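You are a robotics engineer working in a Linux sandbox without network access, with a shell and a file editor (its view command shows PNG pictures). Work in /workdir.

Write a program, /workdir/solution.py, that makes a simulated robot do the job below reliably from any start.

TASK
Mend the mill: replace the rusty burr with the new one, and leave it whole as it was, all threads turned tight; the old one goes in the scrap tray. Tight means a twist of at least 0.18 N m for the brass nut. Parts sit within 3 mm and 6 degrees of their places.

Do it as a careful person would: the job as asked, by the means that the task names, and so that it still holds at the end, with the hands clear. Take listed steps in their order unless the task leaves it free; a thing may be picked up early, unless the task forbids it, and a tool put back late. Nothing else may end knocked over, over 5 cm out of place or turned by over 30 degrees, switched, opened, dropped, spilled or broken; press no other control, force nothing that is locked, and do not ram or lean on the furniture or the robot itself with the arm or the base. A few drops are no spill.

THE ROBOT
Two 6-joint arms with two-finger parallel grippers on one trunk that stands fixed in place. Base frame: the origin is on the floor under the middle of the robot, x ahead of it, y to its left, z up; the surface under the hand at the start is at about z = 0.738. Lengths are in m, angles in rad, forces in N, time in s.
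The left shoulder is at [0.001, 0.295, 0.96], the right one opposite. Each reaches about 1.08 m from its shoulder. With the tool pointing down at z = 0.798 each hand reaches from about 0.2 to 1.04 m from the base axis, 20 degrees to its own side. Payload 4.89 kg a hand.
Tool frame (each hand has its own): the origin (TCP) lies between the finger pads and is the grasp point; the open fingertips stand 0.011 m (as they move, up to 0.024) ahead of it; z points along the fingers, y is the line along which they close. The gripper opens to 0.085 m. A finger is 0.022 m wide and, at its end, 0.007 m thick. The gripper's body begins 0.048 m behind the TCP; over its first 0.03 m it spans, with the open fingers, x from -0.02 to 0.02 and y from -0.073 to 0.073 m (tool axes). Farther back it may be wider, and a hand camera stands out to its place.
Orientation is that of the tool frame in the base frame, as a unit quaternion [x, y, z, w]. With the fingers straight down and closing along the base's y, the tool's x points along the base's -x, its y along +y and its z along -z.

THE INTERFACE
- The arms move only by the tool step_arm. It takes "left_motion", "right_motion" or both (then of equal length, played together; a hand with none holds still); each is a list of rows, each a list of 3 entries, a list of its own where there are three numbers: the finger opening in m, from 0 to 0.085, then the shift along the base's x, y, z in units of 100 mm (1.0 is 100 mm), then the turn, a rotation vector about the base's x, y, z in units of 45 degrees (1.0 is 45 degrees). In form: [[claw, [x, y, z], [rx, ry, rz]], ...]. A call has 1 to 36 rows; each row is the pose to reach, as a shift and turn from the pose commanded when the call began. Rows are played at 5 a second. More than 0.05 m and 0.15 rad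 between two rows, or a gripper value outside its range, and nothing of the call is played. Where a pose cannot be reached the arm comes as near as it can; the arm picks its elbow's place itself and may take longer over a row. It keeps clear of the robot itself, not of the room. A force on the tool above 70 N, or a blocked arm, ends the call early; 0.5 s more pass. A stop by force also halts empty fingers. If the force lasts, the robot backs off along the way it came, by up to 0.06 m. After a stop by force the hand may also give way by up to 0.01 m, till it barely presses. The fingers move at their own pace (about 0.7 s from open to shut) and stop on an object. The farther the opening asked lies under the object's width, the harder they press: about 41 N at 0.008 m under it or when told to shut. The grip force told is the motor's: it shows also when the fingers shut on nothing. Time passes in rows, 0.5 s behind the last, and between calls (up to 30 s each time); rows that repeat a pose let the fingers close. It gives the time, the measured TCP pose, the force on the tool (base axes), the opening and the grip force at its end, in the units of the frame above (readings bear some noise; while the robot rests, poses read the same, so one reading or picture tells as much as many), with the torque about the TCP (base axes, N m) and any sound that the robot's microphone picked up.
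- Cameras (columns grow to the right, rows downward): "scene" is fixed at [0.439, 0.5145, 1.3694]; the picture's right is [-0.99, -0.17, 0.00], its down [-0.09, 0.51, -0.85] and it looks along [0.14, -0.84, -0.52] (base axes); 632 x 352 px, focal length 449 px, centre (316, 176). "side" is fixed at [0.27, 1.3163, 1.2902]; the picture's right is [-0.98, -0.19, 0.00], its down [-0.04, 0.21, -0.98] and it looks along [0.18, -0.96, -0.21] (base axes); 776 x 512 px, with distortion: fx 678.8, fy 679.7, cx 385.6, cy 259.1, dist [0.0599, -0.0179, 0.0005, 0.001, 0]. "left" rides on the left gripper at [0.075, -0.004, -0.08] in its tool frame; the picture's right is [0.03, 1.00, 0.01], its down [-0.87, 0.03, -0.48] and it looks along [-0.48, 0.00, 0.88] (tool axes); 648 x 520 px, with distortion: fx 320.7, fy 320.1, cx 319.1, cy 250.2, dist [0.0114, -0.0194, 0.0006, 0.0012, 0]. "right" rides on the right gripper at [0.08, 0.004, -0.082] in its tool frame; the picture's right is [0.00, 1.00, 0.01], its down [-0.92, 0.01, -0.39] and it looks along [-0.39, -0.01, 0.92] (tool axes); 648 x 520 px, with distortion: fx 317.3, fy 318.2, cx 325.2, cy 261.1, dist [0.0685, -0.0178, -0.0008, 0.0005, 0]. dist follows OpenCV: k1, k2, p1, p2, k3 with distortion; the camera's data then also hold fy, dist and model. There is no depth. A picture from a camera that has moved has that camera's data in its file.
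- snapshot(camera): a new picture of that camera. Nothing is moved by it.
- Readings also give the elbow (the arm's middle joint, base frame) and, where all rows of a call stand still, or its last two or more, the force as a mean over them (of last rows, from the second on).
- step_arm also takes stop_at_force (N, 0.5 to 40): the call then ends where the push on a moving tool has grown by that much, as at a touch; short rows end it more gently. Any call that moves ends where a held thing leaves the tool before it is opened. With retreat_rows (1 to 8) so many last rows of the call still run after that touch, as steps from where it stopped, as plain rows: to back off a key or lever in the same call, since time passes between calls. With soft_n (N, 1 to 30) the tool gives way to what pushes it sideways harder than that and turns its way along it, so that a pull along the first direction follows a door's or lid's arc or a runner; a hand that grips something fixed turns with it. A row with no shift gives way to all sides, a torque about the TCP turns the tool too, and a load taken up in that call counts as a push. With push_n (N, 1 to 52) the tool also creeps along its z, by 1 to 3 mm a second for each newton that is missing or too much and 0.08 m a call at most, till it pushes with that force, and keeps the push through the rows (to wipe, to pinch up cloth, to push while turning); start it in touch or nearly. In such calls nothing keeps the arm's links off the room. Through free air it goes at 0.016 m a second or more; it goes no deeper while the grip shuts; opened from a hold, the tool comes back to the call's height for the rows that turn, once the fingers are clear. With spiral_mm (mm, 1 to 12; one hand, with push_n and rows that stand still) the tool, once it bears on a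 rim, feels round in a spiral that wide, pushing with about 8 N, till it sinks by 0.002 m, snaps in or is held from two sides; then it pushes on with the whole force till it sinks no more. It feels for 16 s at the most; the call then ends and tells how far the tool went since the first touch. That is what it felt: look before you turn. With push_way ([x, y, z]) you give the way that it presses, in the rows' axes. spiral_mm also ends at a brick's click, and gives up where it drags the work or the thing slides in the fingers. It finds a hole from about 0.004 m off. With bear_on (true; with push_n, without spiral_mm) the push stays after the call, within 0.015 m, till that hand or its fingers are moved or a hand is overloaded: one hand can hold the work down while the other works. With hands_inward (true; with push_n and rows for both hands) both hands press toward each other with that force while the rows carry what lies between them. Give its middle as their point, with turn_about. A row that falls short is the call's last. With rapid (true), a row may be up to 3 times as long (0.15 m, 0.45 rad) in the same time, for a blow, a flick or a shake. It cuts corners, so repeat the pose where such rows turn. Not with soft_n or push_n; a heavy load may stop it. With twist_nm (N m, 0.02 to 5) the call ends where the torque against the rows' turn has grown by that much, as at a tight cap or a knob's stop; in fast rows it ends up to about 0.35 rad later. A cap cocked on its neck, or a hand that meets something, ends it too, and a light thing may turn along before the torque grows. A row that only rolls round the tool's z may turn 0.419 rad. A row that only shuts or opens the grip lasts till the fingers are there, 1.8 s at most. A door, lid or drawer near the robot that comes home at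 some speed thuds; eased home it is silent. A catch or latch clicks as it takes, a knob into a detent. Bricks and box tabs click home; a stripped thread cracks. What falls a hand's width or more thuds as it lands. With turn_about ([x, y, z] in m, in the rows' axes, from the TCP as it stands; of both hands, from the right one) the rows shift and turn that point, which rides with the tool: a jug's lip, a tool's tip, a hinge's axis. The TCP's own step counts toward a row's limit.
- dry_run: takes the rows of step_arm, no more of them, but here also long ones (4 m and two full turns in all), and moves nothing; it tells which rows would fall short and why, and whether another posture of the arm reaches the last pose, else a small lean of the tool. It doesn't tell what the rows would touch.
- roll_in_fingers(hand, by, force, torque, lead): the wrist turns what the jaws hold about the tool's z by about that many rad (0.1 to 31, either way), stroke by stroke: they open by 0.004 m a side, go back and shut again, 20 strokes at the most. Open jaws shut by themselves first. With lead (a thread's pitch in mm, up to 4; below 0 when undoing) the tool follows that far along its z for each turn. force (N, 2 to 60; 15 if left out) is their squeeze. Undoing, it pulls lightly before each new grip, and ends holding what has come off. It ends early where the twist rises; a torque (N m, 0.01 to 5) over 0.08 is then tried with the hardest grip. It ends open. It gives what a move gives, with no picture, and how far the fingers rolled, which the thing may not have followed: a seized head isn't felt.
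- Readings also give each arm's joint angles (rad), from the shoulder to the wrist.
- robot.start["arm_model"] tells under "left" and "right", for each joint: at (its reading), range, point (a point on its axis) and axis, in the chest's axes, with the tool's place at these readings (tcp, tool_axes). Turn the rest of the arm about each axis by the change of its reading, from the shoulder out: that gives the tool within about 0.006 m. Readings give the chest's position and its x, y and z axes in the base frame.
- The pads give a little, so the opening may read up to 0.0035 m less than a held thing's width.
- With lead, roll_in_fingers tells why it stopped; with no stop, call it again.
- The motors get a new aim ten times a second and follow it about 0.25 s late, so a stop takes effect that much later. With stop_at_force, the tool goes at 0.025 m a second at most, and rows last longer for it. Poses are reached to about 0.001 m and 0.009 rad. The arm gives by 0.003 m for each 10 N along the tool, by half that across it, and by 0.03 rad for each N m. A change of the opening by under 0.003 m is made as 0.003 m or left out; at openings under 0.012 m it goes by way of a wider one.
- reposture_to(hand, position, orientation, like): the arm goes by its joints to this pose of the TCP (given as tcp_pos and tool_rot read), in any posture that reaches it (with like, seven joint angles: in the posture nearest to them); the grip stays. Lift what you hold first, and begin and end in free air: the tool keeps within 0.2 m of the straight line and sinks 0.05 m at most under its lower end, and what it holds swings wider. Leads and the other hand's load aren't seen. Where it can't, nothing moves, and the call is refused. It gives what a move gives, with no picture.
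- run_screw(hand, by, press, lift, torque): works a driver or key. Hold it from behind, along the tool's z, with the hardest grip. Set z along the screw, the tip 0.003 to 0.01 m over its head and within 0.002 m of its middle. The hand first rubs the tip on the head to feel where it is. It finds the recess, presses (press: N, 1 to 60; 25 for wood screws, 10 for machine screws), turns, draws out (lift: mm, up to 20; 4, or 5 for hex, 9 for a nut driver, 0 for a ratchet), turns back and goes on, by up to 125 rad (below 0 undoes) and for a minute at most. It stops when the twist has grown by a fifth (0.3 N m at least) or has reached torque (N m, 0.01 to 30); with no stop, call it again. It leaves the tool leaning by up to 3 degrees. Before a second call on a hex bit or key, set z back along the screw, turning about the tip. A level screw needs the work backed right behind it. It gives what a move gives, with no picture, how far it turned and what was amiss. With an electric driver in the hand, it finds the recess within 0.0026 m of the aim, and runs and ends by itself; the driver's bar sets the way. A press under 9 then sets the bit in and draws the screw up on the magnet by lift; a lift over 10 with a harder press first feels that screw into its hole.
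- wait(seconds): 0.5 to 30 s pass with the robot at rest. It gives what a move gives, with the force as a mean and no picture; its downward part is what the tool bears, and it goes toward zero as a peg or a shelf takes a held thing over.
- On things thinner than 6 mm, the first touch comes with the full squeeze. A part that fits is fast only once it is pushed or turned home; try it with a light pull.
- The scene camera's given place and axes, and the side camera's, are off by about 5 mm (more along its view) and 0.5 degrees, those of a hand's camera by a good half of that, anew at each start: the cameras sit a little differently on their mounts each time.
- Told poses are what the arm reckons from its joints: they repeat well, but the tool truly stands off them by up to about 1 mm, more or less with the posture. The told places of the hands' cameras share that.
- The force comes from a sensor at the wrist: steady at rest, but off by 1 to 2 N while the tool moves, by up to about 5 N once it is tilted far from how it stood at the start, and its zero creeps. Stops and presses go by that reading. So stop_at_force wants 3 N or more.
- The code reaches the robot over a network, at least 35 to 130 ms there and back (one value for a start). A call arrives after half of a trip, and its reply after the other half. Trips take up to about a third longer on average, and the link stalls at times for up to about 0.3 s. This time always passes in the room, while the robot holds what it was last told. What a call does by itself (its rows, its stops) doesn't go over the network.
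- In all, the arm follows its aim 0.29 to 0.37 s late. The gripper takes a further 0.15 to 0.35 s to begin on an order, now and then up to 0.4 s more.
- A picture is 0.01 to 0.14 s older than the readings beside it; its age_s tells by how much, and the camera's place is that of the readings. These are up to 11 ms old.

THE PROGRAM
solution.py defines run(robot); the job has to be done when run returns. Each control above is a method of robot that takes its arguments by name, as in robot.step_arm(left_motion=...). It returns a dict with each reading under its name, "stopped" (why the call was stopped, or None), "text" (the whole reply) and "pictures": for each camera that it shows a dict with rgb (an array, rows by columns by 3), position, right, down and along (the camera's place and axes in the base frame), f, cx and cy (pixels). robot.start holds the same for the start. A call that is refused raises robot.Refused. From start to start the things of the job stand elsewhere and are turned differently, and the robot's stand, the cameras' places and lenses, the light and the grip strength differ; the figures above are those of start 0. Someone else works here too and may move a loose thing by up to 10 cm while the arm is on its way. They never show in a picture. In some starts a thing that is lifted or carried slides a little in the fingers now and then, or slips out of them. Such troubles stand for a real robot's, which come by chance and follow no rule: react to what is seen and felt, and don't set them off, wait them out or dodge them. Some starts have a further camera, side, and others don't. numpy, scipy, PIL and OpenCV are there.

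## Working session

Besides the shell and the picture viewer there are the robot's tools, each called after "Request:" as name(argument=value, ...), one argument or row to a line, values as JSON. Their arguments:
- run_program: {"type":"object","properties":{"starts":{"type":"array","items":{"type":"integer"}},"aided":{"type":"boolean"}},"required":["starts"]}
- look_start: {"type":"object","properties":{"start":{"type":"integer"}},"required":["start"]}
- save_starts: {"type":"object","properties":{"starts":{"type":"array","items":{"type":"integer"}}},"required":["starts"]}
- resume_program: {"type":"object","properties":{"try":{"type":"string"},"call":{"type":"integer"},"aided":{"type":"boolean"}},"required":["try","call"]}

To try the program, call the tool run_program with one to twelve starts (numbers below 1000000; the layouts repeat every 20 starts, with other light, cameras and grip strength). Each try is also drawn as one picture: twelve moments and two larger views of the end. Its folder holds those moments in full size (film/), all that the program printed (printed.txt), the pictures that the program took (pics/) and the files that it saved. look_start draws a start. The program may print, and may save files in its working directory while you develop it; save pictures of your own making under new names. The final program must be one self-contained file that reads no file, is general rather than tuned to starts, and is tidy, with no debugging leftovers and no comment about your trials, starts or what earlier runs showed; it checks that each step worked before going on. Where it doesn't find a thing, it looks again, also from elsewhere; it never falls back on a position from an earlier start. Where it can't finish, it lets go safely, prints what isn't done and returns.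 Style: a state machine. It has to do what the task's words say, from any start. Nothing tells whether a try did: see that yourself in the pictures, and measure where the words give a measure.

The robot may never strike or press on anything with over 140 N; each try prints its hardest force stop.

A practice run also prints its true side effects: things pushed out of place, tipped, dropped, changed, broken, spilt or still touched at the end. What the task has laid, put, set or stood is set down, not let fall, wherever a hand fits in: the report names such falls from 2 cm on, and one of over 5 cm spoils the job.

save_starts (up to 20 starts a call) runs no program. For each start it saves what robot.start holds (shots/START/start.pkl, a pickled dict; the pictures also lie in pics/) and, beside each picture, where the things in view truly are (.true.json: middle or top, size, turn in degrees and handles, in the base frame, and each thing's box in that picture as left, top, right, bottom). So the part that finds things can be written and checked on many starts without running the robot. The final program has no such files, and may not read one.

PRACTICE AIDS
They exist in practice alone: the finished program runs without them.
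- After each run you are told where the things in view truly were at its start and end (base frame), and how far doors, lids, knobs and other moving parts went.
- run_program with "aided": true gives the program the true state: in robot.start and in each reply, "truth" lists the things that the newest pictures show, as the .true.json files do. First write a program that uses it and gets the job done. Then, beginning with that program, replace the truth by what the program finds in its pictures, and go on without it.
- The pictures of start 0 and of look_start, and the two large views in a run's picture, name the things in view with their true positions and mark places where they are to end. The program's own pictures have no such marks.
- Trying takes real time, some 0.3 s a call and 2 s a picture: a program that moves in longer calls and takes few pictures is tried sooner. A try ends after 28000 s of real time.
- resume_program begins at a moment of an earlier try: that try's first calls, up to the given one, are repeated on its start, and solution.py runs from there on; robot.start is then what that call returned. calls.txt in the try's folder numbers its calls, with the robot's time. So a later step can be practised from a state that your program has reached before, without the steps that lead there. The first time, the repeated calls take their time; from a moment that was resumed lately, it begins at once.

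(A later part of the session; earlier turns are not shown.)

Request:
run_program(
  starts=[1,2,3],
  aided=true,
)

```text
start 1: the program ran to its end; ended at 824 s after 299 calls; force stops 19, the hardest at 140 N; side effects: none; picture: runs/013_start1/film.png
truly, at the start (base frame, m): new burr middle [0.702, 0.249, 0.765], turned -160.0 degrees; hopper middle [0.645, 0.004, 0.858], turned -88.0 degrees; iron crank middle [0.647, -0.04, 0.911], turned -88.0 degrees; brass nut middle [0.645, 0.004, 0.915], turned -88.0 degrees; rusty burr middle [0.645, 0.004, 0.842], turned -88.0 degrees; scrap tray top [0.698, -0.274, 0.751], turned -103.0 degrees
truly, at the end (base frame, m): new burr middle [0.679, 0.009, 0.885], turned 57.0 degrees; hopper middle [0.645, 0.004, 0.858], turned -87.0 degrees; iron crank middle [0.647, -0.04, 0.911], turned -88.0 degrees; brass nut middle [0.645, 0.004, 0.915], turned -126.0 degrees; rusty burr middle [0.645, 0.005, 0.842], turned -88.0 degrees; scrap tray top [0.698, -0.274, 0.751], turned -103.0 degrees; leaflet middle [0.925, -0.009, 0.889], turned -84.0 degrees; scrap tray middle [0.698, -0.274, 0.761], turned -103.0 degrees
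er the stop); the commanded pose is now the measured one
666.8 around brass nut [  5.4   9.  -15.3] -160 0 w 0.0549 F [-5.4 -2.5  6.6] 
   EXTRA 668.5 {'stops so far': '19, the hardest at 140 N'}
668.5 gripped brass nut [  5.5   8.1 -13.2] -160 0 w 0.0515 F [-2.  -3.5  6.5] 
   EXTRA 670.7 {'stops so far': '19, the hardest at 140 N'}
670.7 lifted brass nut [ 5.2  9.6 96.6] -160 0 w 0.0053 F [ 0.8 -0.6 -0.8] 
   EXTRA 674.9 {'stops so far': '19, the hardest at 140 N'}
   EXTRA 677.3 {'stops so far': '19, the hardest at 140 N'}
677.3 carried brass nut [-0.5  0.4 33. ] 77 0 w 0.0053 F [-0.3 -1.   7.6] 
   EXTRA 678.8 {'stops so far': '19, the hardest at 140 N'}
   ins 15.6 [0.4 0.2]
   EXTRA 696.3 {'stops so far': '19, the hardest at 140 N'}
   spiral 15.6 [0.5 2. ]
   EXTRA 697.8 {'stops so far': '19, the hardest at 140 N'}
   ins 15.6 [0.7 2.4]
   EXTRA 715.2 {'stops so far': '19, the hardest at 140 N'}
   spiral 15.7 [1.1 4.2]
   EXTRA 716.6 {'stops so far': '19, the hardest at 140 N'}
   ins 15.7 [1.1 4. ]
   EXTRA 734.0 {'stops so far': '19, the hardest at 140 N'}
   spiral 15.7 [1.8 3.4]
   EXTRA 735.6 {'stops so far': '19, the hardest at 140 N'}
   ins 15.8 [1.8 3.4]
   EXTRA 753.0 {'stops so far': '19, the hardest at 140 N'}
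   spiral 15.6 [2.5 1.9]
   EXTRA 754.5 {'stops so far': '19, the hardest at 140 N'}
   ins 15.5 [2.9 0.9]
   EXTRA 771.9 {'stops so far': '19, the hardest at 140 N'}
   spiral 15.8 [3.4 2.6]
   EXTRA 773.3 {'stops so far': '19, the hardest at 140 N'}
   ins 15.8 [3.4 2.5]
   EXTRA 790.7 {'stops so far': '19, the hardest at 140 N'}
   spiral 15.6 [3.8 4.8]
790.7 seated brass nut [-1.5  5.8 33. ] 78 0 w 0.0043 F [-2.6 -2.   8. ] 
   EXTRA 798.7 {'stops so far': '19, the hardest at 140 N'}
   EXTRA 804.1 {'stops so far': '19, the hardest at 140 N'}
   EXTRA 806.8 {'stops so far': '19, the hardest at 140 N'}
   EXTRA 809.0 {'stops so far': '19, the hardest at 140 N'}
   EXTRA 811.1 {'stops so far': '19, the hardest at 140 N'}
   EXTRA 813.1 {'stops so far': '19, the hardest at 140 N'}
   EXTRA 814.0 {'stops so far': '19, the hardest at 140 N'}
   EXTRA 815.1 {'stops so far': '19, the hardest at 140 N'}
   EXTRA 816.1 {'stops so far': '19, the hardest at 140 N'}
strokes 1 [0.35, 0.42]
   EXTRA 818.0 {'stops so far': '19, the hardest at 140 N'}
   EXTRA 823.0 {'stops so far': '19, the hardest at 140 N'}
823.0 fitted brass nut [ 0.5  0.2 57.7] -128 0 w 0.04 F [ 1.3 -1.3 -0.1] 
   EXTRA 824.1 {'stops so far': '19, the hardest at 140 N'}

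start 2: the program ran to its end; ended at 506 s after 263 calls; force stops 22, the hardest at 175 N; side effects: mill burr on the floor; picture: runs/013_start2/film.png
truly, at the start (base frame, m): new burr middle [0.523, 0.098, 0.759], turned 69.0 degrees; hopper middle [0.516, -0.125, 0.85], turned -96.0 degrees; iron crank middle [0.511, -0.169, 0.902], turned -96.0 degrees; brass nut middle [0.516, -0.125, 0.91], turned -28.0 degrees; rusty burr middle [0.516, -0.125, 0.835], turned -96.0 degrees; scrap tray top [0.524, -0.439, 0.744], turned -76.0 degrees; scrap tray middle [0.524, -0.439, 0.753], turned -76.0 degrees; leaflet middle [0.844, -0.225, 0.874], turned -98.0 degrees
truly, at the end (base frame, m): new burr middle [0.224, -0.193, 0.019], turned 79.0 degrees; hopper middle [0.516, -0.125, 0.85], turned -97.0 degrees; iron crank middle [0.508, -0.168, 0.903], turned -100.0 degrees; brass nut middle [0.516, -0.125, 0.907], turned -41.0 degrees; rusty burr middle [0.516, -0.125, 0.835], turned -96.0 degrees; scrap tray top [0.524, -0.439, 0.744], turned -76.0 degrees; leaflet middle [0.844, -0.225, 0.874], turned -98.0 degrees; scrap tray middle [0.524, -0.439, 0.753], turned -76.0 degrees
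asured one
473.9 around brass nut [ -1.2  -2.4 -38.7] 72 0 w 0.0403 F [-7.2 -0.5  6.5] 
   EXTRA 476.1 {'stops so far': '19, the hardest at 175 N'}
476.1 gripped brass nut [ -1.7  -0.  -39. ] 71 0 w 0.0307 F [-14.6   0.8   8.5] 
   EXTRA 477.5 {'stops so far': '20, the hardest at 175 N'}
   STOP 477.5 stopped in row 3 (right hand): the force on the tool passed its limit at 76 N (the readings are from after the stop); the commanded pose is now the measured one
477.5 lifted brass nut [ -0.3   0.2 -20.7] 79 0 w 0.0221 F [-6.  -7.5 45.3] 
   EXTRA 480.8 {'stops so far': '21, the hardest at 175 N'}
   STOP 480.8 stopped in row 13 (right hand): the force on the tool passed its limit at 78 N (the readings are from after the stop); the commanded pose is now the measured one
   EXTRA 482.3 {'stops so far': '22, the hardest at 175 N'}
   STOP 482.3 stopped in row 5 (right hand): the force on the tool passed its limit at 70 N (the readings are from after the stop); the commanded pose is now the measured one
482.3 carried brass nut [  1.3   1.3 -22.8] 57 0 w 0.039 F [ 3.2  0.6 -0.5] 
   EXTRA 483.8 {'stops so far': '22, the hardest at 175 N'}
   ins -40.1 [-0.2 -2.1]
483.8 seated brass nut [  1.5   1.4 -22.4] 60 0 w 0.0352 F [-0.2  0.   0.4] 
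   EXTRA 486.1 {'stops so far': '22, the hardest at 175 N'}
   EXTRA 487.0 {'stops so far': '22, the hardest at 175 N'}
   EXTRA 487.9 {'stops so far': '22, the hardest at 175 N'}
   EXTRA 488.8 {'stops so far': '22, the hardest at 175 N'}
   EXTRA 489.7 {'stops so far': '22, the hardest at 175 N'}
   EXTRA 490.6 {'stops so far': '22, the hardest at 175 N'}
   EXTRA 491.6 {'stops so far': '22, the hardest at 175 N'}
   EXTRA 492.5 {'stops so far': '22, the hardest at 175 N'}
   EXTRA 493.4 {'stops so far': '22, the hardest at 175 N'}
   EXTRA 494.3 {'stops so far': '22, the hardest at 175 N'}
   EXTRA 495.2 {'stops so far': '22, the hardest at 175 N'}
   EXTRA 496.1 {'stops so far': '22, the hardest at 175 N'}
   EXTRA 497.1 {'stops so far': '22, the hardest at 175 N'}
   EXTRA 498.0 {'stops so far': '22, the hardest at 175 N'}
   EXTRA 498.9 {'stops so far': '22, the hardest at 175 N'}
strokes 0 [0.09, 0.05, 0.05, 0.05, 0.05, 0.09, 0.13, 0.03, 0.08, 0.08, 0.06, 0.04, 0.3, 0.77]
   EXTRA 500.6 {'stops so far': '22, the hardest at 175 N'}
   EXTRA 504.7 {'stops so far': '22, the hardest at 175 N'}
504.7 fitted brass nut [-0.4 -0.4 57.8] -35 0 w 0.0397 F [-0.2 -0.5 -0.3] 
   EXTRA 505.8 {'stops so far': '22, the hardest at 175 N'}

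start 3: the program ran to its end; ended at 676 s after 282 calls; force stops 19, the hardest at 135 N; side effects: none; picture: runs/013_start3/film.png
truly, at the start (base frame, m): new burr middle [0.473, 0.137, 0.763], turned 53.0 degrees; hopper middle [0.542, -0.047, 0.852], turned -91.0 degrees; iron crank middle [0.542, -0.09, 0.903], turned -91.0 degrees; brass nut middle [0.542, -0.047, 0.907], turned -91.0 degrees; rusty burr middle [0.542, -0.047, 0.837], turned -91.0 degrees; scrap tray top [0.596, -0.335, 0.75], turned -108.0 degrees; scrap tray middle [0.596, -0.335, 0.761], turned -108.0 degrees
truly, at the end (base frame, m): new burr middle [0.491, -0.152, 0.76], turned -99.0 degrees; hopper middle [0.542, -0.047, 0.852], turned -90.0 degrees; iron crank middle [0.545, -0.09, 0.903], turned -87.0 degrees; brass nut middle [0.542, -0.047, 0.907], turned -130.0 degrees; rusty burr middle [0.543, -0.048, 0.837], turned -91.0 degrees; scrap tray top [0.596, -0.335, 0.75], turned -108.0 degrees; leaflet middle [0.858, -0.172, 0.882], turned -82.0 degrees; scrap tray middle [0.596, -0.335, 0.761], turned -108.0 degrees
iron crank [-0.1 -2.1 52.1] 180 0 w 0.0404 F [-0.1  1.  -0.3] 
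   EXTRA 645.6 {'stops so far': '14, the hardest at 117 N'}
   EXTRA 650.6 {'stops so far': '14, the hardest at 117 N'}
   EXTRA 652.3 {'stops so far': '14, the hardest at 117 N'}
652.3 high brass nut [ 2.2  2.1 98.4] -25 0 w 0.0404 F [-0.1 -0.1 -0.6] 
   EXTRA 654.6 {'stops so far': '15, the hardest at 135 N'}
   STOP 654.6 stopped in row 6 (right hand): the force on the tool passed its limit at 135 N (the readings are from after the stop); the commanded pose is now the measured one
654.6 hover brass nut [ -0.4  -0.7 -39.8] -25 0 w 0.0412 F [-4.1  0.6  5.3] 
   EXTRA 656.4 {'stops so far': '16, the hardest at 135 N'}
   STOP 656.4 stopped in row 6 (right hand): the force on the tool passed its limit at 92 N (the readings are from after the stop); the commanded pose is now the measured one
656.4 around brass nut [  0.3  -1.  -39.7] -25 0 w 0.0388 F [-2.1 -1.   4.6] 
   EXTRA 658.1 {'stops so far': '16, the hardest at 135 N'}
658.1 gripped brass nut [  0.1  -0.2 -39.9] -25 0 w 0.0284 F [-1.2  2.1  0.2] 
   EXTRA 659.5 {'stops so far': '17, the hardest at 135 N'}
   STOP 659.5 stopped in row 4 (right hand): the force on the tool passed its limit at 93 N (the readings are from after the stop); the commanded pose is now the measured one
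659.5 lifted brass nut [  0.6  -0.5 -22.2] -25 0 w 0.0212 F [-7.  -5.4 13. ] 
   EXTRA 662.9 {'stops so far': '18, the hardest at 135 N'}
   STOP 662.9 stopped in row 14 (right hand): the force on the tool passed its limit at 79 N (the readings are from after the stop); the commanded pose is now the measured one
   EXTRA 664.5 {'stops so far': '19, the hardest at 135 N'}
   STOP 664.5 stopped in row 6 (right hand): the force on the tool passed its limit at 94 N (the readings are from after the stop); the commanded pose is now the measured one
664.5 carried brass nut [  2.4   1.8 -21.8] -85 0 w 0.0376 F [ 2.8  0.4 -5. ] 
   EXTRA 666.0 {'stops so far': '19, the hardest at 135 N'}
   ins -39.7 [ 0.2 -3.3]
666.0 seated brass nut [  2.6   2.  -21.4] -81 0 w 0.0332 F [-1.   0.5  0.4] 
   EXTRA 667.8 {'stops so far': '19, the hardest at 135 N'}
   EXTRA 668.7 {'stops so far': '19, the hardest at 135 N'}
strokes 0 [0.44]
   EXTRA 671.4 {'stops so far': '19, the hardest at 135 N'}
   EXTRA 674.5 {'stops so far': '19, the hardest at 135 N'}
674.5 fitted brass nut [ 0.4  0.3 58.2] -129 0 w 0.0404 F [-1.   0.8  0.4] 
   EXTRA 675.9 {'stops so far': '19, the hardest at 135 N'}
```

```bash
cd /workdir; R=$(ls -d runs/* | tail -3); grep -h -E "EXTRA|STOP|MOVED|touch" $(for r in $R; do echo $r/printed.txt; done) | cut -c1-250; head -42 $(ls -d runs/* | tail -2|head -1)/printed.txt
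```

```text
touch 0.02389999999999992 [ 0.  -0.3  0.6]
   STOP 257.4 stopped in row 18 (right hand): the held thing left the tool; the commanded pose is now the measured one
   STOP 297.3 stopped in row 7 (right hand): the held thing left the tool; the commanded pose is now the measured one
   EXTRA 323.8 {'stops so far': '1, the hardest at 98 N'}
   STOP 323.8 stopped in row 6 (right hand): the force on the tool passed its limit at 98 N (the readings are from after the stop); the commanded pose is now the measured one
   EXTRA 325.2 {'stops so far': '2, the hardest at 98 N'}
   STOP 325.2 stopped in row 3 (right hand): the force on the tool passed its limit at 89 N (the readings are from after the stop); the commanded pose is now the measured one
   EXTRA 326.3 {'stops so far': '3, the hardest at 98 N'}
   STOP 326.3 stopped in row 3 (right hand): the force on the tool passed its limit at 96 N (the readings are from after the stop); the commanded pose is now the measured one
   EXTRA 327.2 {'stops so far': '3, the hardest at 98 N'}
   EXTRA 328.6 {'stops so far': '3, the hardest at 98 N'}
   EXTRA 330.0 {'stops so far': '4, the hardest at 98 N'}
   STOP 330.0 stopped in row 4 (right hand): the force on the tool passed its limit at 85 N (the readings are from after the stop); the commanded pose is now the measured one
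   EXTRA 332.2 {'stops so far': '4, the hardest at 98 N'}
   EXTRA 334.6 {'stops so far': '4, the hardest at 98 N'}
   EXTRA 336.0 {'stops so far': '4, the hardest at 98 N'}
   EXTRA 337.8 {'stops so far': '4, the hardest at 98 N'}
   EXTRA 339.9 {'stops so far': '4, the hardest at 98 N'}
   EXTRA 342.7 {'stops so far': '4, the hardest at 98 N'}
   EXTRA 344.8 {'stops so far': '4, the hardest at 98 N'}
   EXTRA 346.6 {'stops so far': '5, the hardest at 98 N'}
   STOP 346.6 stopped in row 6 (right hand): the force on the tool passed its limit at 78 N (the readings are from after the stop); the commanded pose is now the measured one
   EXTRA 347.9 {'stops so far': '6, the hardest at 98 N'}
   STOP 347.9 stopped in row 3 (right hand): the force on the tool passed its limit at 86 N (the readings are from after the stop); the commanded pose is now the measured one
   EXTRA 349.1 {'stops so far': '7, the hardest at 98 N'}
   STOP 349.1 stopped in row 3 (right hand): the force on the tool passed its limit at 96 N (the readings are from after the stop); the commanded pose is now the measured one
   EXTRA 350.4 {'stops so far': '7, the hardest at 98 N'}
   EXTRA 351.8 {'stops so far': '7, the hardest at 98 N'}
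   EXTRA 353.4 {'stops so far': '8, the hardest at 114 N'}
   STOP 353.4 stopped in row 5 (right hand): the force on the tool passed its limit at 114 N (the readings are from after the stop); the commanded pose is now the measured one
   EXTRA 355.8 {'stops so far': '8, the hardest at 114 N'}
   EXTRA 358.6 {'stops so far': '8, the hardest at 114 N'}
   EXTRA 362.1 {'stops so far': '8, the hardest at 114 N'}
   EXTRA 365.7 {'stops so far': '8, the hardest at 114 N'}
   EXTRA 368.1 {'stops so far': '8, the hardest at 114 N'}
   EXTRA 370.2 {'stops so far': '8, the hardest at 114 N'}
   EXTRA 372.6 {'stops so far': '8, the hardest at 114 N'}
   EXTRA 375.8 {'stops so far': '8, the hardest at 114 N'}
   EXTRA 380.2 {'stops so far': '8, the hardest at 114 N'}
   EXTRA 382.2 {'stops so far': '8, the hardest at 114 N'}
   EXTRA 383.7 {'stops so far': '8, the hardest at 114 N'}
   EXTRA 401.1 {'stops so far': '8, the hardest at 114 N'}
   EXTRA 402.7 {'stops so far': '8, the hardest at 114 N'}
   EXTRA 420.1 {'stops so far': '8, the hardest at 114 N'}
   EXTRA 421.5 {'stops so far': '8, the hardest at 114 N'}
   EXTRA 438.9 {'stops so far': '8, the hardest at 114 N'}
   EXTRA 440.3 {'stops so far': '8, the hardest at 114 N'}
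   EXTRA 457.8 {'stops so far': '8, the hardest at 114 N'}
   EXTRA 459.2 {'stops so far': '8, the hardest at 114 N'}
   EXTRA 476.7 {'stops so far': '8, the hardest at 114 N'}
   EXTRA 478.2 {'stops so far': '8, the hardest at 114 N'}
   EXTRA 495.6 {'stops so far': '8, the hardest at 114 N'}
   EXTRA 497.6 {'stops so far': '8, the hardest at 114 N'}
   EXTRA 499.0 {'stops so far': '8, the hardest at 114 N'}
   EXTRA 500.4 {'stops so far': '8, the hardest at 114 N'}
   EXTRA 504.8 {'stops so far': '8, the hardest at 114 N'}
   EXTRA 508.2 {'stops so far': '8, the hardest at 114 N'}
   EXTRA 509.8 {'stops so far': '9, the hardest at 137 N'}
   STOP 509.8 stopped in row 5 (right hand): the force on the tool passed its limit at 137 N (the readings are from after the stop); the commanded pose is now the measured one
   EXTRA 512.1 {'stops so far': '10, the hardest at 137 N'}
   STOP 512.1 stopped in row 7 (right hand): the force on the tool passed its limit at 80 N (the readings are from after the stop); the commanded pose is now the measured one
   EXTRA 514.6 {'stops so far': '10, the hardest at 137 N'}
   EXTRA 516.4 {'stops so far': '10, the hardest at 137 N'}
   EXTRA 517.6 {'stops so far': '10, the hardest at 137 N'}
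   EXTRA 519.2 {'stops so far': '10, the hardest at 137 N'}
   EXTRA 525.0 {'stops so far': '10, the hardest at 137 N'}
   EXTRA 542.4 {'stops so far': '10, the hardest at 137 N'}
   EXTRA 543.7 {'stops so far': '10, the hardest at 137 N'}
   EXTRA 561.1 {'stops so far': '10, the hardest at 137 N'}
   EXTRA 562.5 {'stops so far': '10, the hardest at 137 N'}
   EXTRA 579.9 {'stops so far': '10, the hardest at 137 N'}
   EXTRA 581.4 {'stops so far': '10, the hardest at 137 N'}
   EXTRA 598.8 {'stops so far': '10, the hardest at 137 N'}
   EXTRA 600.1 {'stops so far': '10, the hardest at 137 N'}
   EXTRA 617.6 {'stops so far': '10, the hardest at 137 N'}
   EXTRA 619.0 {'stops so far': '10, the hardest at 137 N'}
   EXTRA 636.5 {'stops so far': '10, the hardest at 137 N'}
   EXTRA 638.5 {'stops so far': '10, the hardest at 137 N'}
   EXTRA 639.9 {'stops so far': '10, the hardest at 137 N'}
   EXTRA 641.3 {'stops so far': '10, the hardest at 137 N'}
   EXTRA 642.3 {'stops so far': '10, the hardest at 137 N'}
   EXTRA 644.4 {'stops so far': '11, the hardest at 140 N'}
   STOP 644.4 stopped in row 7 (right hand): the force on the tool passed its limit at 140 N (the readings are from after the stop); the commanded pose is now the measured one
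   EXTRA 646.4 {'stops so far': '12, the hardest at 140 N'}
   STOP 646.4 stopped in row 6 (right hand): the force on the tool passed its limit at 86 N (the readings are from after the stop); the commanded pose is now the measured one
   EXTRA 648.3 {'stops so far': '12, the hardest at 140 N'}
   EXTRA 650.4 {'stops so far': '13, the hardest at 140 N'}
   STOP 650.4 stopped in row 5 (right hand): the force on the tool passed its limit at 83 N (the readings are from after the stop); the commanded pose is now the measured one
   EXTRA 651.8 {'stops so far': '14, the hardest at 140 N'}
   STOP 651.8 stopped in row 3 (right hand): the force on the tool passed its limit at 84 N (the readings are from after the stop); the commanded pose is now the measured one
   EXTRA 653.8 {'stops so far': '15, the hardest at 140 N'}
   STOP 653.8 stopped in row 5 (right hand): the force on the tool passed its limit at 88 N (the readings are from after the stop); the commanded pose is now the measured one
   EXTRA 655.5 {'stops so far': '15, the hardest at 140 N'}
   EXTRA 657.0 {'stops so far': '15, the hardest at 140 N'}
   EXTRA 658.5 {'stops so far': '16, the hardest at 140 N'}
   STOP 658.5 stopped in row 4 (right hand): the force on the tool passed its limit at 101 N (the readings are from after the stop); the commanded pose is now the measured one
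   EXTRA 659.8 {'stops so far': '17, the hardest at 140 N'}
   STOP 659.8 stopped in row 3 (right hand): the force on the tool passed its limit at 86 N (the readings are from after the stop); the commanded pose is now the measured one
   EXTRA 662.1 {'stops so far': '17, the hardest at 140 N'}
   STOP 662.1 stopped in row 8 (right hand): the held thing left the tool; the commanded pose is now the measured one
   EXTRA 664.6 {'stops so far': '18, the hardest at 140 N'}
   STOP 664.6 stopped in row 4 (right hand): the force on the tool passed its limit at 108 N (the readings are from after the stop); the commanded pose is now the measured one
   EXTRA 666.8 {'stops so far': '19, the hardest at 140 N'}
   STOP 666.8 stopped in row 7 (right hand): the force on the tool passed its limit at 82 N (the readings are from after the stop); the commanded pose is now the measured one
   EXTRA 668.5 {'stops so far': '19, the hardest at 140 N'}
   EXTRA 670.7 {'stops so far': '19, the hardest at 140 N'}
   EXTRA 674.9 {'stops so far': '19, the hardest at 140 N'}
   EXTRA 677.3 {'stops so far': '19, the hardest at 140 N'}
   EXTRA 678.8 {'stops so far': '19, the hardest at 140 N'}
   EXTRA 696.3 {'stops so far': '19, the hardest at 140 N'}
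   EXTRA 697.8 {'stops so far': '19, the hardest at 140 N'}
   EXTRA 715.2 {'stops so far': '19, the hardest at 140 N'}
   EXTRA 716.6 {'stops so far': '19, the hardest at 140 N'}
   EXTRA 734.0 {'stops so far': '19, the hardest at 140 N'}
   EXTRA 735.6 {'stops so far': '19, the hardest at 140 N'}
   EXTRA 753.0 {'stops so far': '19, the hardest at 140 N'}
   EXTRA 754.5 {'stops so far': '19, the hardest at 140 N'}
   EXTRA 771.9 {'stops so far': '19, the hardest at 140 N'}
   EXTRA 773.3 {'stops so far': '19, the hardest at 140 N'}
   EXTRA 790.7 {'stops so far': '19, the hardest at 140 N'}
   EXTRA 798.7 {'stops so far': '19, the hardest at 140 N'}
   EXTRA 804.1 {'stops so far': '19, the hardest at 140 N'}
   EXTRA 806.8 {'stops so far': '19, the hardest at 140 N'}
   EXTRA 809.0 {'stops so far': '19, the hardest at 140 N'}
   EXTRA 811.1 {'stops so far': '19, the hardest at 140 N'}
   EXTRA 813.1 {'stops so far': '19, the hardest at 140 N'}
   EXTRA 814.0 {'stops so far': '19, the hardest at 140 N'}
   EXTRA 815.1 {'stops so far': '19, the hardest at 140 N'}
   EXTRA 816.1 {'stops so far': '19, the hardest at 140 N'}
   EXTRA 818.0 {'stops so far': '19, the hardest at 140 N'}
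   EXTRA 823.0 {'stops so far': '19, the hardest at 140 N'}
   EXTRA 824.1 {'stops so far': '19, the hardest at 140 N'}
touch 0.024599999999999955 [0.1 0.  0.5]
   STOP 188.0 stopped in row 6 (right hand): the held thing left the tool; the commanded pose is now the measured one
   EXTRA 229.6 {'stops so far': '1, the hardest at 91 N'}
   STOP 229.6 stopped in row 6 (right hand): the force on the tool passed its limit at 91 N (the readings are from after the stop); the commanded pose is now the measured one
   EXTRA 231.7 {'stops so far': '1, the hardest at 91 N'}
   EXTRA 233.8 {'stops so far': '1, the hardest at 91 N'}
   EXTRA 236.1 {'stops so far': '1, the hardest at 91 N'}
   EXTRA 237.4 {'stops so far': '1, the hardest at 91 N'}
   EXTRA 239.2 {'stops so far': '1, the hardest at 91 N'}
   EXTRA 241.0 {'stops so far': '1, the hardest at 91 N'}
   EXTRA 243.3 {'stops so far': '1, the hardest at 91 N'}
   EXTRA 244.6 {'stops so far': '1, the hardest at 91 N'}
   EXTRA 246.1 {'stops so far': '1, the hardest at 91 N'}
   EXTRA 248.3 {'stops so far': '1, the hardest at 91 N'}
   EXTRA 250.6 {'stops so far': '1, the hardest at 91 N'}
   EXTRA 252.2 {'stops so far': '1, the hardest at 91 N'}
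   EXTRA 253.8 {'stops so far': '2, the hardest at 91 N'}
   STOP 253.8 stopped in row 5 (right hand): the force on the tool passed its limit at 85 N (the readings are from after the stop); the commanded pose is now the measured one
   EXTRA 255.0 {'stops so far': '3, the hardest at 91 N'}
   STOP 255.0 stopped in row 3 (right hand): the force on the tool passed its limit at 86 N (the readings are from after the stop); the commanded pose is now the measured one
   EXTRA 256.1 {'stops so far': '4, the hardest at 102 N'}
   STOP 256.1 stopped in row 3 (right hand): the force on the tool passed its limit at 102 N (the readings are from after the stop); the commanded pose is now the measured one
   EXTRA 257.1 {'stops so far': '4, the hardest at 102 N'}
   EXTRA 258.8 {'stops so far': '4, the hardest at 102 N'}
   EXTRA 261.7 {'stops so far': '4, the hardest at 102 N'}
   EXTRA 263.4 {'stops so far': '4, the hardest at 102 N'}
   EXTRA 265.7 {'stops so far': '4, the hardest at 102 N'}
   EXTRA 266.9 {'stops so far': '4, the hardest at 102 N'}
   EXTRA 268.7 {'stops so far': '4, the hardest at 102 N'}
   EXTRA 270.9 {'stops so far': '4, the hardest at 102 N'}
   EXTRA 273.4 {'stops so far': '4, the hardest at 102 N'}
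   EXTRA 275.1 {'stops so far': '4, the hardest at 102 N'}
   EXTRA 277.3 {'stops so far': '5, the hardest at 102 N'}
   STOP 277.3 stopped in row 7 (right hand): the force on the tool passed its limit at 91 N (the readings are from after the stop); the commanded pose is now the measured one
   EXTRA 278.8 {'stops so far': '6, the hardest at 116 N'}
   STOP 278.8 stopped in row 3 (right hand): the force on the tool passed its limit at 116 N (the readings are from after the stop); the commanded pose is now the measured one
   EXTRA 279.8 {'stops so far': '7, the hardest at 116 N'}
   STOP 279.8 stopped in row 3 (right hand): the force on the tool passed its limit at 96 N (the readings are from after the stop); the commanded pose is now the measured one
   EXTRA 281.6 {'stops so far': '7, the hardest at 116 N'}
   EXTRA 282.9 {'stops so far': '7, the hardest at 116 N'}
   EXTRA 284.3 {'stops so far': '8, the hardest at 116 N'}
   STOP 284.3 stopped in row 4 (right hand): the force on the tool passed its limit at 79 N (the readings are from after the stop); the commanded pose is now the measured one
   EXTRA 286.9 {'stops so far': '8, the hardest at 116 N'}
   EXTRA 289.6 {'stops so far': '8, the hardest at 116 N'}
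   EXTRA 294.9 {'stops so far': '8, the hardest at 116 N'}
   EXTRA 295.8 {'stops so far': '8, the hardest at 116 N'}
   EXTRA 298.0 {'stops so far': '8, the hardest at 116 N'}
   EXTRA 300.1 {'stops so far': '8, the hardest at 116 N'}
   EXTRA 302.6 {'stops so far': '8, the hardest at 116 N'}
   EXTRA 305.6 {'stops so far': '8, the hardest at 116 N'}
   EXTRA 308.5 {'stops so far': '8, the hardest at 116 N'}
   EXTRA 310.4 {'stops so far': '8, the hardest at 116 N'}
   EXTRA 312.0 {'stops so far': '8, the hardest at 116 N'}
   EXTRA 329.3 {'stops so far': '8, the hardest at 116 N'}
   EXTRA 330.5 {'stops so far': '8, the hardest at 116 N'}
   EXTRA 347.9 {'stops so far': '8, the hardest at 116 N'}
   EXTRA 349.2 {'stops so far': '8, the hardest at 116 N'}
   EXTRA 366.6 {'stops so far': '8, the hardest at 116 N'}
   EXTRA 367.9 {'stops so far': '8, the hardest at 116 N'}
   EXTRA 385.2 {'stops so far': '8, the hardest at 116 N'}
   EXTRA 386.5 {'stops so far': '8, the hardest at 116 N'}
   EXTRA 403.8 {'stops so far': '8, the hardest at 116 N'}
   EXTRA 405.1 {'stops so far': '8, the hardest at 116 N'}
   EXTRA 422.4 {'stops so far': '8, the hardest at 116 N'}
   EXTRA 424.3 {'stops so far': '8, the hardest at 116 N'}
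< truncated lines 199-247 >
...XTRA 487.0 {'stops so far': '22, the hardest at 175 N'}
   EXTRA 487.9 {'stops so far': '22, the hardest at 175 N'}
   EXTRA 488.8 {'stops so far': '22, the hardest at 175 N'}
   EXTRA 489.7 {'stops so far': '22, the hardest at 175 N'}
   EXTRA 490.6 {'stops so far': '22, the hardest at 175 N'}
   EXTRA 491.6 {'stops so far': '22, the hardest at 175 N'}
   EXTRA 492.5 {'stops so far': '22, the hardest at 175 N'}
   EXTRA 493.4 {'stops so far': '22, the hardest at 175 N'}
   EXTRA 494.3 {'stops so far': '22, the hardest at 175 N'}
   EXTRA 495.2 {'stops so far': '22, the hardest at 175 N'}
   EXTRA 496.1 {'stops so far': '22, the hardest at 175 N'}
   EXTRA 497.1 {'stops so far': '22, the hardest at 175 N'}
   EXTRA 498.0 {'stops so far': '22, the hardest at 175 N'}
   EXTRA 498.9 {'stops so far': '22, the hardest at 175 N'}
   EXTRA 500.6 {'stops so far': '22, the hardest at 175 N'}
   EXTRA 504.7 {'stops so far': '22, the hardest at 175 N'}
   EXTRA 505.8 {'stops so far': '22, the hardest at 175 N'}
touch 0.02399999999999991 [0.7 0.5 0.4]
   EXTRA 246.6 {'stops so far': '1, the hardest at 70 N'}
   STOP 246.6 stopped in row 2 (right hand): the force on the tool passed its limit at 70 N (the readings are from after the stop); the commanded pose is now the measured one
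   EXTRA 251.6 {'stops so far': '1, the hardest at 70 N'}
   EXTRA 255.4 {'stops so far': '1, the hardest at 70 N'}
   EXTRA 257.1 {'stops so far': '1, the hardest at 70 N'}
   EXTRA 259.9 {'stops so far': '1, the hardest at 70 N'}
   EXTRA 261.9 {'stops so far': '1, the hardest at 70 N'}
   EXTRA 266.1 {'stops so far': '1, the hardest at 70 N'}
   EXTRA 268.3 {'stops so far': '1, the hardest at 70 N'}
   EXTRA 272.0 {'stops so far': '1, the hardest at 70 N'}
   EXTRA 273.4 {'stops so far': '1, the hardest at 70 N'}
   EXTRA 275.1 {'stops so far': '1, the hardest at 70 N'}
   EXTRA 277.0 {'stops so far': '1, the hardest at 70 N'}
   EXTRA 280.2 {'stops so far': '1, the hardest at 70 N'}
   EXTRA 281.8 {'stops so far': '1, the hardest at 70 N'}
   EXTRA 283.9 {'stops so far': '1, the hardest at 70 N'}
   EXTRA 286.1 {'stops so far': '1, the hardest at 70 N'}
   EXTRA 287.9 {'stops so far': '1, the hardest at 70 N'}
   EXTRA 289.6 {'stops so far': '2, the hardest at 110 N'}
   STOP 289.6 stopped in row 6 (right hand): the force on the tool passed its limit at 110 N (the readings are from after the stop); the commanded pose is now the measured one
   EXTRA 291.7 {'stops so far': '2, the hardest at 110 N'}
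   EXTRA 293.9 {'stops so far': '2, the hardest at 110 N'}
   EXTRA 296.1 {'stops so far': '2, the hardest at 110 N'}
   EXTRA 297.4 {'stops so far': '2, the hardest at 110 N'}
   EXTRA 299.2 {'stops so far': '2, the hardest at 110 N'}
   EXTRA 301.1 {'stops so far': '2, the hardest at 110 N'}
   EXTRA 303.5 {'stops so far': '2, the hardest at 110 N'}
   EXTRA 304.8 {'stops so far': '2, the hardest at 110 N'}
   EXTRA 306.4 {'stops so far': '2, the hardest at 110 N'}
   EXTRA 308.5 {'stops so far': '2, the hardest at 110 N'}
   EXTRA 310.8 {'stops so far': '2, the hardest at 110 N'}
   EXTRA 312.4 {'stops so far': '2, the hardest at 110 N'}
   EXTRA 314.5 {'stops so far': '3, the hardest at 110 N'}
   STOP 314.5 stopped in row 8 (right hand): the force on the tool passed its limit at 110 N (the readings are from after the stop); the commanded pose is now the measured one
   EXTRA 315.8 {'stops so far': '3, the hardest at 110 N'}
   STOP 315.8 stopped in row 3 (right hand): the held thing left the tool; the commanded pose is now the measured one
   EXTRA 317.7 {'stops so far': '3, the hardest at 110 N'}
   EXTRA 321.1 {'stops so far': '3, the hardest at 110 N'}
   EXTRA 323.1 {'stops so far': '3, the hardest at 110 N'}
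   EXTRA 324.8 {'stops so far': '3, the hardest at 110 N'}
   EXTRA 326.6 {'stops so far': '3, the hardest at 110 N'}
   EXTRA 328.7 {'stops so far': '3, the hardest at 110 N'}
   EXTRA 330.0 {'stops so far': '3, the hardest at 110 N'}
   EXTRA 331.8 {'stops so far': '3, the hardest at 110 N'}
   EXTRA 334.1 {'stops so far': '3, the hardest at 110 N'}
   EXTRA 336.6 {'stops so far': '3, the hardest at 110 N'}
   EXTRA 338.3 {'stops so far': '3, the hardest at 110 N'}
   EXTRA 339.9 {'stops so far': '4, the hardest at 110 N'}
   STOP 339.9 stopped in row 5 (right hand): the force on the tool passed its limit at 97 N (the readings are from after the stop); the commanded pose is now the measured one
   EXTRA 341.1 {'stops so far': '5, the hardest at 110 N'}
   STOP 341.1 stopped in row 3 (right hand): the force on the tool passed its limit at 84 N (the readings are from after the stop); the commanded pose is now the measured one
   EXTRA 342.2 {'stops so far': '6, the hardest at 117 N'}
   STOP 342.2 stopped in row 3 (right hand): the force on the tool passed its limit at 117 N (the readings are from after the stop); the commanded pose is now the measured one
   EXTRA 343.3 {'stops so far': '6, the hardest at 117 N'}
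   EXTRA 344.7 {'stops so far': '6, the hardest at 117 N'}
   EXTRA 346.1 {'stops so far': '7, the hardest at 117 N'}
   STOP 346.1 stopped in row 5 (right hand): the force on the tool passed its limit at 100 N (the readings are from after the stop); the commanded pose is now the measured one
   EXTRA 349.3 {'stops so far': '7, the hardest at 117 N'}
   EXTRA 352.0 {'stops so far': '7, the hardest at 117 N'}
   EXTRA 356.9 {'stops so far': '7, the hardest at 117 N'}
   EXTRA 359.0 {'stops so far': '7, the hardest at 117 N'}
   EXTRA 361.1 {'stops so far': '7, the hardest at 117 N'}
   EXTRA 363.4 {'stops so far': '7, the hardest at 117 N'}
   EXTRA 366.5 {'stops so far': '7, the hardest at 117 N'}
   EXTRA 369.8 {'stops so far': '7, the hardest at 117 N'}
   EXTRA 371.8 {'stops so far': '7, the hardest at 117 N'}
   EXTRA 373.3 {'stops so far': '7, the hardest at 117 N'}
   EXTRA 390.6 {'stops so far': '7, the hardest at 117 N'}
   EXTRA 392.0 {'stops so far': '7, the hardest at 117 N'}
   EXTRA 409.4 {'stops so far': '7, the hardest at 117 N'}
   EXTRA 410.7 {'stops so far': '7, the hardest at 117 N'}
   EXTRA 428.1 {'stops so far': '7, the hardest at 117 N'}
   EXTRA 429.5 {'stops so far': '7, the hardest at 117 N'}
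   EXTRA 446.9 {'stops so far': '7, the hardest at 117 N'}
   EXTRA 448.2 {'stops so far': '7, the hardest at 117 N'}
   EXTRA 465.6 {'stops so far': '7, the hardest at 117 N'}
   EXTRA 467.1 {'stops so far': '7, the hardest at 117 N'}
   EXTRA 484.5 {'stops so far': '7, the hardest at 117 N'}
   EXTRA 486.4 {'stops so far': '7, the hardest at 117 N'}
   EXTRA 487.8 {'stops so far': '7, the hardest at 117 N'}
   EXTRA 489.1 {'stops so far': '7, the hardest at 117 N'}
   EXTRA 491.5 {'stops so far': '7, the hardest at 117 N'}
   EXTRA 493.4 {'stops so far': '8, the hardest at 117 N'}
   STOP 493.4 stopped in row 6 (right hand): the force on the tool passed its limit at 100 N (the readings are from after the stop); the commanded pose is now the measured one
   EXTRA 495.3 {'stops so far': '9, the hardest at 117 N'}
   STOP 495.3 stopped in row 6 (right hand): the force on the tool passed its limit at 93 N (the readings are from after the stop); the commanded pose is now the measured one
   EXTRA 497.0 {'stops so far': '9, the hardest at 117 N'}
   EXTRA 499.1 {'stops so far': '9, the hardest at 117 N'}
   EXTRA 500.2 {'stops so far': '9, the hardest at 117 N'}
   EXTRA 501.8 {'stops so far': '9, the hardest at 117 N'}
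   EXTRA 509.9 {'stops so far': '9, the hardest at 117 N'}
   EXTRA 511.8 {'stops so far': '9, the hardest at 117 N'}
   EXTRA 529.1 {'stops so far': '9, the hardest at 117 N'}
   EXTRA 530.5 {'stops so far': '9, the hardest at 117 N'}
   EXTRA 547.9 {'stops so far': '9, the hardest at 117 N'}
   EXTRA 549.4 {'stops so far': '9, the hardest at 117 N'}
   EXTRA 566.8 {'stops so far': '9, the hardest at 117 N'}
   EXTRA 568.3 {'stops so far': '9, the hardest at 117 N'}
   EXTRA 585.6 {'stops so far': '9, the hardest at 117 N'}
   EXTRA 587.0 {'stops so far': '9, the hardest at 117 N'}
   EXTRA 604.1 {'stops so far': '9, the hardest at 117 N'}
   EXTRA 605.6 {'stops so far': '9, the hardest at 117 N'}
   EXTRA 623.0 {'stops so far': '9, the hardest at 117 N'}
   EXTRA 624.9 {'stops so far': '9, the hardest at 117 N'}
   EXTRA 626.6 {'stops so far': '9, the hardest at 117 N'}
   EXTRA 628.0 {'stops so far': '9, the hardest at 117 N'}
   EXTRA 629.0 {'stops so far': '9, the hardest at 117 N'}
   EXTRA 631.2 {'stops so far': '10, the hardest at 117 N'}
   STOP 631.2 stopped in row 6 (right hand): the force on the tool passed its limit at 92 N (the readings are from after the stop); the commanded pose is now the measured one
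   EXTRA 633.2 {'stops so far': '11, the hardest at 117 N'}
   STOP 633.2 stopped in row 5 (right hand): the force on the tool passed its limit at 86 N (the readings are from after the stop); the commanded pose is now the measured one
   EXTRA 635.0 {'stops so far': '11, the hardest at 117 N'}
   EXTRA 636.5 {'stops so far': '12, the hardest at 117 N'}
   STOP 636.5 stopped in row 4 (right hand): the force on the tool passed its limit at 91 N (the readings are from after the stop); the commanded pose is now the measured one
   EXTRA 637.7 {'stops so far': '13, the hardest at 117 N'}
   STOP 637.7 stopped in row 3 (right hand): the force on the tool passed its limit at 100 N (the readings are from after the stop); the commanded pose is now the measured one
   EXTRA 639.3 {'stops so far': '14, the hardest at 117 N'}
   STOP 639.3 stopped in row 5 (right hand): the force on the tool passed its limit at 85 N (the readings are from after the stop); the commanded pose is now the measured one
   EXTRA 640.4 {'stops so far': '14, the hardest at 117 N'}
   EXTRA 642.4 {'stops so far': '14, the hardest at 117 N'}
   EXTRA 644.4 {'stops so far': '14, the hardest at 117 N'}
   EXTRA 645.6 {'stops so far': '14, the hardest at 117 N'}
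   EXTRA 650.6 {'stops so far': '14, the hardest at 117 N'}
   EXTRA 652.3 {'stops so far': '14, the hardest at 117 N'}
   EXTRA 654.6 {'stops so far': '15, the hardest at 135 N'}
   STOP 654.6 stopped in row 6 (right hand): the force on the tool passed its limit at 135 N (the readings are from after the stop); the commanded pose is now the measured one
   EXTRA 656.4 {'stops so far': '16, the hardest at 135 N'}
   STOP 656.4 stopped in row 6 (right hand): the force on the tool passed its limit at 92 N (the readings are from after the stop); the commanded pose is now the measured one
   EXTRA 658.1 {'stops so far': '16, the hardest at 135 N'}
   EXTRA 659.5 {'stops so far': '17, the hardest at 135 N'}
   STOP 659.5 stopped in row 4 (right hand): the force on the tool passed its limit at 93 N (the readings are from after the stop); the commanded pose is now the measured one
   EXTRA 662.9 {'stops so far': '18, the hardest at 135 N'}
   STOP 662.9 stopped in row 14 (right hand): the force on the tool passed its limit at 79 N (the readings are from after the stop); the commanded pose is now the measured one
   EXTRA 664.5 {'stops so far': '19, the hardest at 135 N'}
   STOP 664.5 stopped in row 6 (right hand): the force on the tool passed its limit at 94 N (the readings are from after the stop); the commanded pose is now the measured one
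   EXTRA 666.0 {'stops so far': '19, the hardest at 135 N'}
   EXTRA 667.8 {'stops so far': '19, the hardest at 135 N'}
   EXTRA 668.7 {'stops so far': '19, the hardest at 135 N'}
   EXTRA 671.4 {'stops so far': '19, the hardest at 135 N'}
   EXTRA 674.5 {'stops so far': '19, the hardest at 135 N'}
   EXTRA 675.9 {'stops so far': '19, the hardest at 135 N'}
touch 0.024599999999999955 [0.1 0.  0.5]
39.8 around brass nut [ 0.1 -0.7 18.8] -177 0 w 0.0358 F [0.3 0.  0.1] 
stroke 0 [array([0.3, 0.5]), array([0.4, 0.4]), array([-0.2,  0.6])] [1.5 3.  0.6] [ 4.7  3.4 -6.8] -1.7
stroke 1 [array([0.1, 0.6]), array([0.4, 0.5]), array([0.1, 0.2])] [ 1.2  2.2 -0.2] [ 4.3  4.  -7. ] -1.7
stroke 2 [array([0.4, 0.1]), array([0. , 0.2]), array([-0.8, -0.5])] [ 2.1  1.6 -0.5] [ -2.6  -1.4 -11.1] -1.0
stroke 3 [array([0.1, 0.5]), array([-0.4,  0.4]), array([-0.1,  0.2])] [ 1.8  4.4 -0.3] [-0.6  0.9 -9.4] -0.5
stroke 4 [array([-0.1,  0.8]), array([-0.9,  0.2]), array([-0.4,  0. ])] [ 2.2  2.6 -0.6] [-0.2  0.7 -9.5] -0.5
stroke 5 [array([-0.2,  0.6]), array([-0.9,  0.4]), array([-0.3,  0.1])] [ 2.7  3.  -0.2] [-0.1  0.7 -9.1] -0.4
stroke 6 [array([-0.1,  0.7]), array([-0.6,  0.3]), array([-0.5, -0.2])] [1.2 2.2 0.2] [ 0.4  0.5 -9.4] -0.4
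stroke 7 [array([-0.2,  0.6]), array([-0.6,  0.3]), array([-0.4, -0.2])] [1.8 2.  0.2] [ 0.4  0.  -8.9] -0.2
   STOP 188.0 stopped in row 6 (right hand): the held thing left the tool; the commanded pose is now the measured one
stroke 8 [array([-0.1,  0.6]), array([-1.2, -0.2]), array([-0.2, -0.6])] [0.6 2.4 1.5] [-0.1 -0.1  0.4] 2.6
202.3 lifted brass nut [ 0.2  0.1 96.9] 16 0 w 0.0115 F [-0.3 -0.2 -0.4] 
208.7 carried brass nut [-159.6    0.1 -128.1] -116 0 w 0.0115 F [0.  0.  0.6] 
   put dz -3.4
215.5 left brass nut [-160.3    1.1  -78.9] -116 0 w 0.0397 F [-0.1 -0.2 -0.3] 
222.0 hover iron crank [ 0.4 -0.4 56.2] 179 0 w 0.0397 F [-0.3 -0.7  0.3] 
224.1 around iron crank [-0.4  0.4  6.4] 179 0 w 0.0397 F [-0.6 -0.5  0.3] 
226.1 gripped iron crank [-0.5  0.9  6.7] 179 0 w 0.025 F [ 3.9  0.  -0.2] 
   EXTRA 229.6 {'stops so far': '1, the hardest at 91 N'}
   STOP 229.6 stopped in row 6 (right hand): the force on the tool passed its limit at 91 N (the readings are from after the stop); the commanded pose is now the measured one
229.6 lifted iron crank [-0.3 -0.2 36.1] 179 0 w 0.0051 F [-3.1 -1.6 29.2] 
   EXTRA 231.7 {'stops so far': '1, the hardest at 91 N'}
   EXTRA 233.8 {'stops so far': '1, the hardest at 91 N'}
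233.8 carried iron crank [-140.3 -159.6 -134.4] 179 0 w 0.0058 F [-0.6 -0.9  0.1] 
   EXTRA 236.1 {'stops so far': '1, the hardest at 91 N'}
   put dz -2.2
   EXTRA 237.4 {'stops so far': '1, the hardest at 91 N'}
   EXTRA 239.2 {'stops so far': '1, the hardest at 91 N'}
239.2 left iron crank [-140.5 -160.9  -76.5] 179 0 w 0.0403 F [-0.9 -0.1 -0.9] 
   EXTRA 241.0 {'stops so far': '1, the hardest at 91 N'}
   EXTRA 243.3 {'stops so far': '1, the hardest at 91 N'}
   EXTRA 244.6 {'stops so far': '1, the hardest at 91 N'}
   EXTRA 246.1 {'stops so far': '1, the hardest at 91 N'}
246.1 hover hopper [-0.   0.7 89.6] -180 0 w 0.0403 F [-0.3  0.1  0.1] 
   EXTRA 248.3 {'stops so far': '1, the hardest at 91 N'}
248.3 around hopper [-0.6  0.  38.8] -180 0 w 0.0403 F [-0.1  0.   0.5] 
   EXTRA 250.6 {'stops so far': '1, the hardest at 91 N'}
250.6 gripped hopper [-1.   0.1 38.5] -180 0 w 0.0224 F [ 4.3 -0.4  0.1] 
   EXTRA 252.2 {'stops so far': '1, the hardest at 91 N'}
   EXTRA 253.8 {'stops so far': '2, the hardest at 91 N'}
   STOP 253.8 stopped in row 5 (right hand): the force on the tool passed its limit at 85 N (the readings are from after the stop); the commanded pose is now the measured one
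```

```bash
cd /workdir && grep -v EXTRA runs/013_start1/printed.txt | sed -n 9,42p | cut -c1-130; echo; grep -v EXTRA runs/013_start3/printed.txt | sed -n 9,26p | cut -c1-130
```

```text
stroke 6 [array([0. , 0.4]), array([-0.7,  0.3]), array([-0.5,  0. ])] [-0.1  0.5  1.4] [-1.9  1.2 -8.3] -0.7
stroke 7 [array([0.4, 0.5]), array([-0.5,  0.2]), array([-0.5, -0.1])] [-0.3  0.5  2.7] [-1.2  1.6 -7.2] -0.5
stroke 8 [array([0.2, 0. ]), array([0.1, 0.6]), array([-0.3,  0.2])] [1.4 1.6 0.2] [-2.   1.8 -6.7] -0.5
stroke 9 [array([0. , 0.4]), array([0.1, 0.6]), array([-0.5,  0. ])] [-0.1 -0.7  1.5] [-2.   2.  -5.7] -0.5
stroke 10 [array([0. , 0.5]), array([-0.2,  0.5]), array([-0.2,  0.2])] [2.  1.5 0.4] [-2.4  1.7 -5.1] -0.6
   STOP 257.4 stopped in row 18 (right hand): the held thing left the tool; the commanded pose is now the measured one
stroke 11 [array([-0.2,  0.4]), array([ 0.6, -0.3]), array([-0.4, -0.3])] [ 0.6 -0.5  0.4] [ 0.6 -0.8  0.4] 3.3
268.6 lifted brass nut [-0.   0.3 97.5] 7 0 w 0.0121 F [-0.7 -0.8  0.7] 
275.2 carried brass nut [-159.9   -0.6 -129.6] -125 0 w 0.0121 F [ 0.  -0.6  0.6] 
   put dz -2.6
282.0 left brass nut [-160.4   -1.   -80. ] -125 0 w 0.04 F [ 0.2  0.6 -0.4] 
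288.8 hover iron crank [-0.4  0.1 57.1] -180 0 w 0.04 F [ 0.6 -1.1  0.4] 
291.2 around iron crank [ 0.1 -0.3  6. ] -180 0 w 0.04 F [-0.2 -0.9  0.3] 
293.6 gripped iron crank [ 0.1 -0.8  6.1] -180 0 w 0.0248 F [-4.3 -1.9  1.7] 
   STOP 297.3 stopped in row 7 (right hand): the held thing left the tool; the commanded pose is now the measured one
297.3 lifted iron crank [ 0.5  0.7 65.3] -180 0 w 0.0059 F [-0.1 -0.5 -0.6] 
301.7 carried iron crank [-139.5 -160.2 -127.3] -180 0 w 0.0059 F [ 0.7 -0.8 -0.2] 
   put dz -1.8
308.1 left iron crank [-141.8 -160.4  -76.4] 180 0 w 0.04 F [ 0.8 -1.6 -1.1] 
315.5 hover hopper [-0.1 -0.3 89.1] -180 0 w 0.04 F [ 0.6 -0.6 -0.2] 
317.9 around hopper [-0.1  0.3 38.6] -180 0 w 0.04 F [-0.2 -0.5  0.5] 
320.3 gripped hopper [-0.1  0.2 38.2] -180 0 w 0.022 F [2.3 0.  0.3] 
   STOP 323.8 stopped in row 6 (right hand): the force on the tool passed its limit at 98 N (the readings are from after the stop)
323.8 lifted hopper [-0.6 -0.3 39.5] -180 0 w 0.022 F [ 1.9 -0.9 -5.1] 
   STOP 325.2 stopped in row 3 (right hand): the force on the tool passed its limit at 89 N (the readings are from after the stop)
   STOP 326.3 stopped in row 3 (right hand): the force on the tool passed its limit at 96 N (the readings are from after the stop)
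326.3 carried hopper [ 0.3  0.2 39.3] -178 0 w 0.022 F [ 4.1 -7.1 -1.9] 
   put dz 77.2
   STOP 330.0 stopped in row 4 (right hand): the force on the tool passed its limit at 85 N (the readings are from after the stop)
330.0 left hopper [ 25.  -19.1  44.1] -178 0 w 0.0397 F [-5.7 27.8  2.8] 
337.8 hover rusty burr [-5.3  3.3 81. ] -180 0 w 0.04 F [-0.3 -0.2  0.3] 
339.9 around rusty burr [-1.8  2.  35.7] -180 0 w 0.0403 F [-0.6 -0.2  8.4] 
342.7 gripped rusty burr [-2.   0.2 33.7] -180 0 w 0.0304 F [-6.4  0.2  5.4] 
   STOP 346.6 stopped in row 6 (right hand): the force on the tool passed its limit at 78 N (the readings are from after the stop)

stroke 6 [array([-0.4,  0.1]), array([ 0.2, -0.3]), array([ 0.4, -0.2])] [ 0.4 -2.  -0.2] [-0.9  0.9 -8.2] -0.4
stroke 7 [array([-0.3, -0.1]), array([ 1. , -0.2]), array([0.7, 0.3])] [ 0.3 -1.6 -0.5] [ 0.5 -0.2 -6.7] -0.4
stroke 8 [array([-0.3, -0.1]), array([ 1.2, -0.2]), array([1. , 0.3])] [-1.8 -3.2  1.7] [ 0.1  2.2 -9.2] -0.6
stroke 9 [array([-0.2,  0. ]), array([ 0.7, -0.2]), array([0.6, 0.2])] [-2.1 -2.3  1.9] [ 0.   0.4 -8.7] -0.3
stroke 10 [array([-0.6,  0.1]), array([ 0.1, -0.6]), array([ 0.5, -0.2])] [ 1.1 -0.5 -0.6] [ 1.   1.2 -8.7] -0.5
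   STOP 246.6 stopped in row 2 (right hand): the force on the tool passed its limit at 70 N (the readings are from after the stop)
stroke 11 [array([-0.1, -0.1]), array([-0.1,  0.7]), array([ 0. , -0.9])] [-1.  -1.9  1. ] [0.2 0.9 0.1] 1.9
261.9 lifted brass nut [ 1.2 -0.6 97.4] -6 0 w 0.012 F [ 0.1  0.2 -0.4] 
268.3 carried brass nut [-160.1    1.1 -122.3] -138 0 w 0.012 F [-0.6  0.8 -0.3] 
   put dz -2.7
275.1 left brass nut [-160.1    0.2  -74. ] -138 0 w 0.04 F [-0.5  0.4 -0.3] 
281.8 hover iron crank [ 0.5 -0.5 58.2] 178 0 w 0.04 F [0.1 1.2 0.5] 
283.9 around iron crank [-0.2 -0.3  8.4] 178 0 w 0.04 F [0.7 0.5 0.6] 
286.1 gripped iron crank [-0.2 -0.1  8.5] 178 0 w 0.024 F [1.8 0.6 2.2] 
   STOP 289.6 stopped in row 6 (right hand): the force on the tool passed its limit at 110 N (the readings are from after the stop
289.6 lifted iron crank [-0.7 -1.2 39.2] 178 0 w 0.006 F [-0.2  0.1  0.5] 
293.9 carried iron crank [-139.4 -160.4 -129.4] 178 0 w 0.006 F [0.  0.2 0.5] 
   put dz -2.0
```

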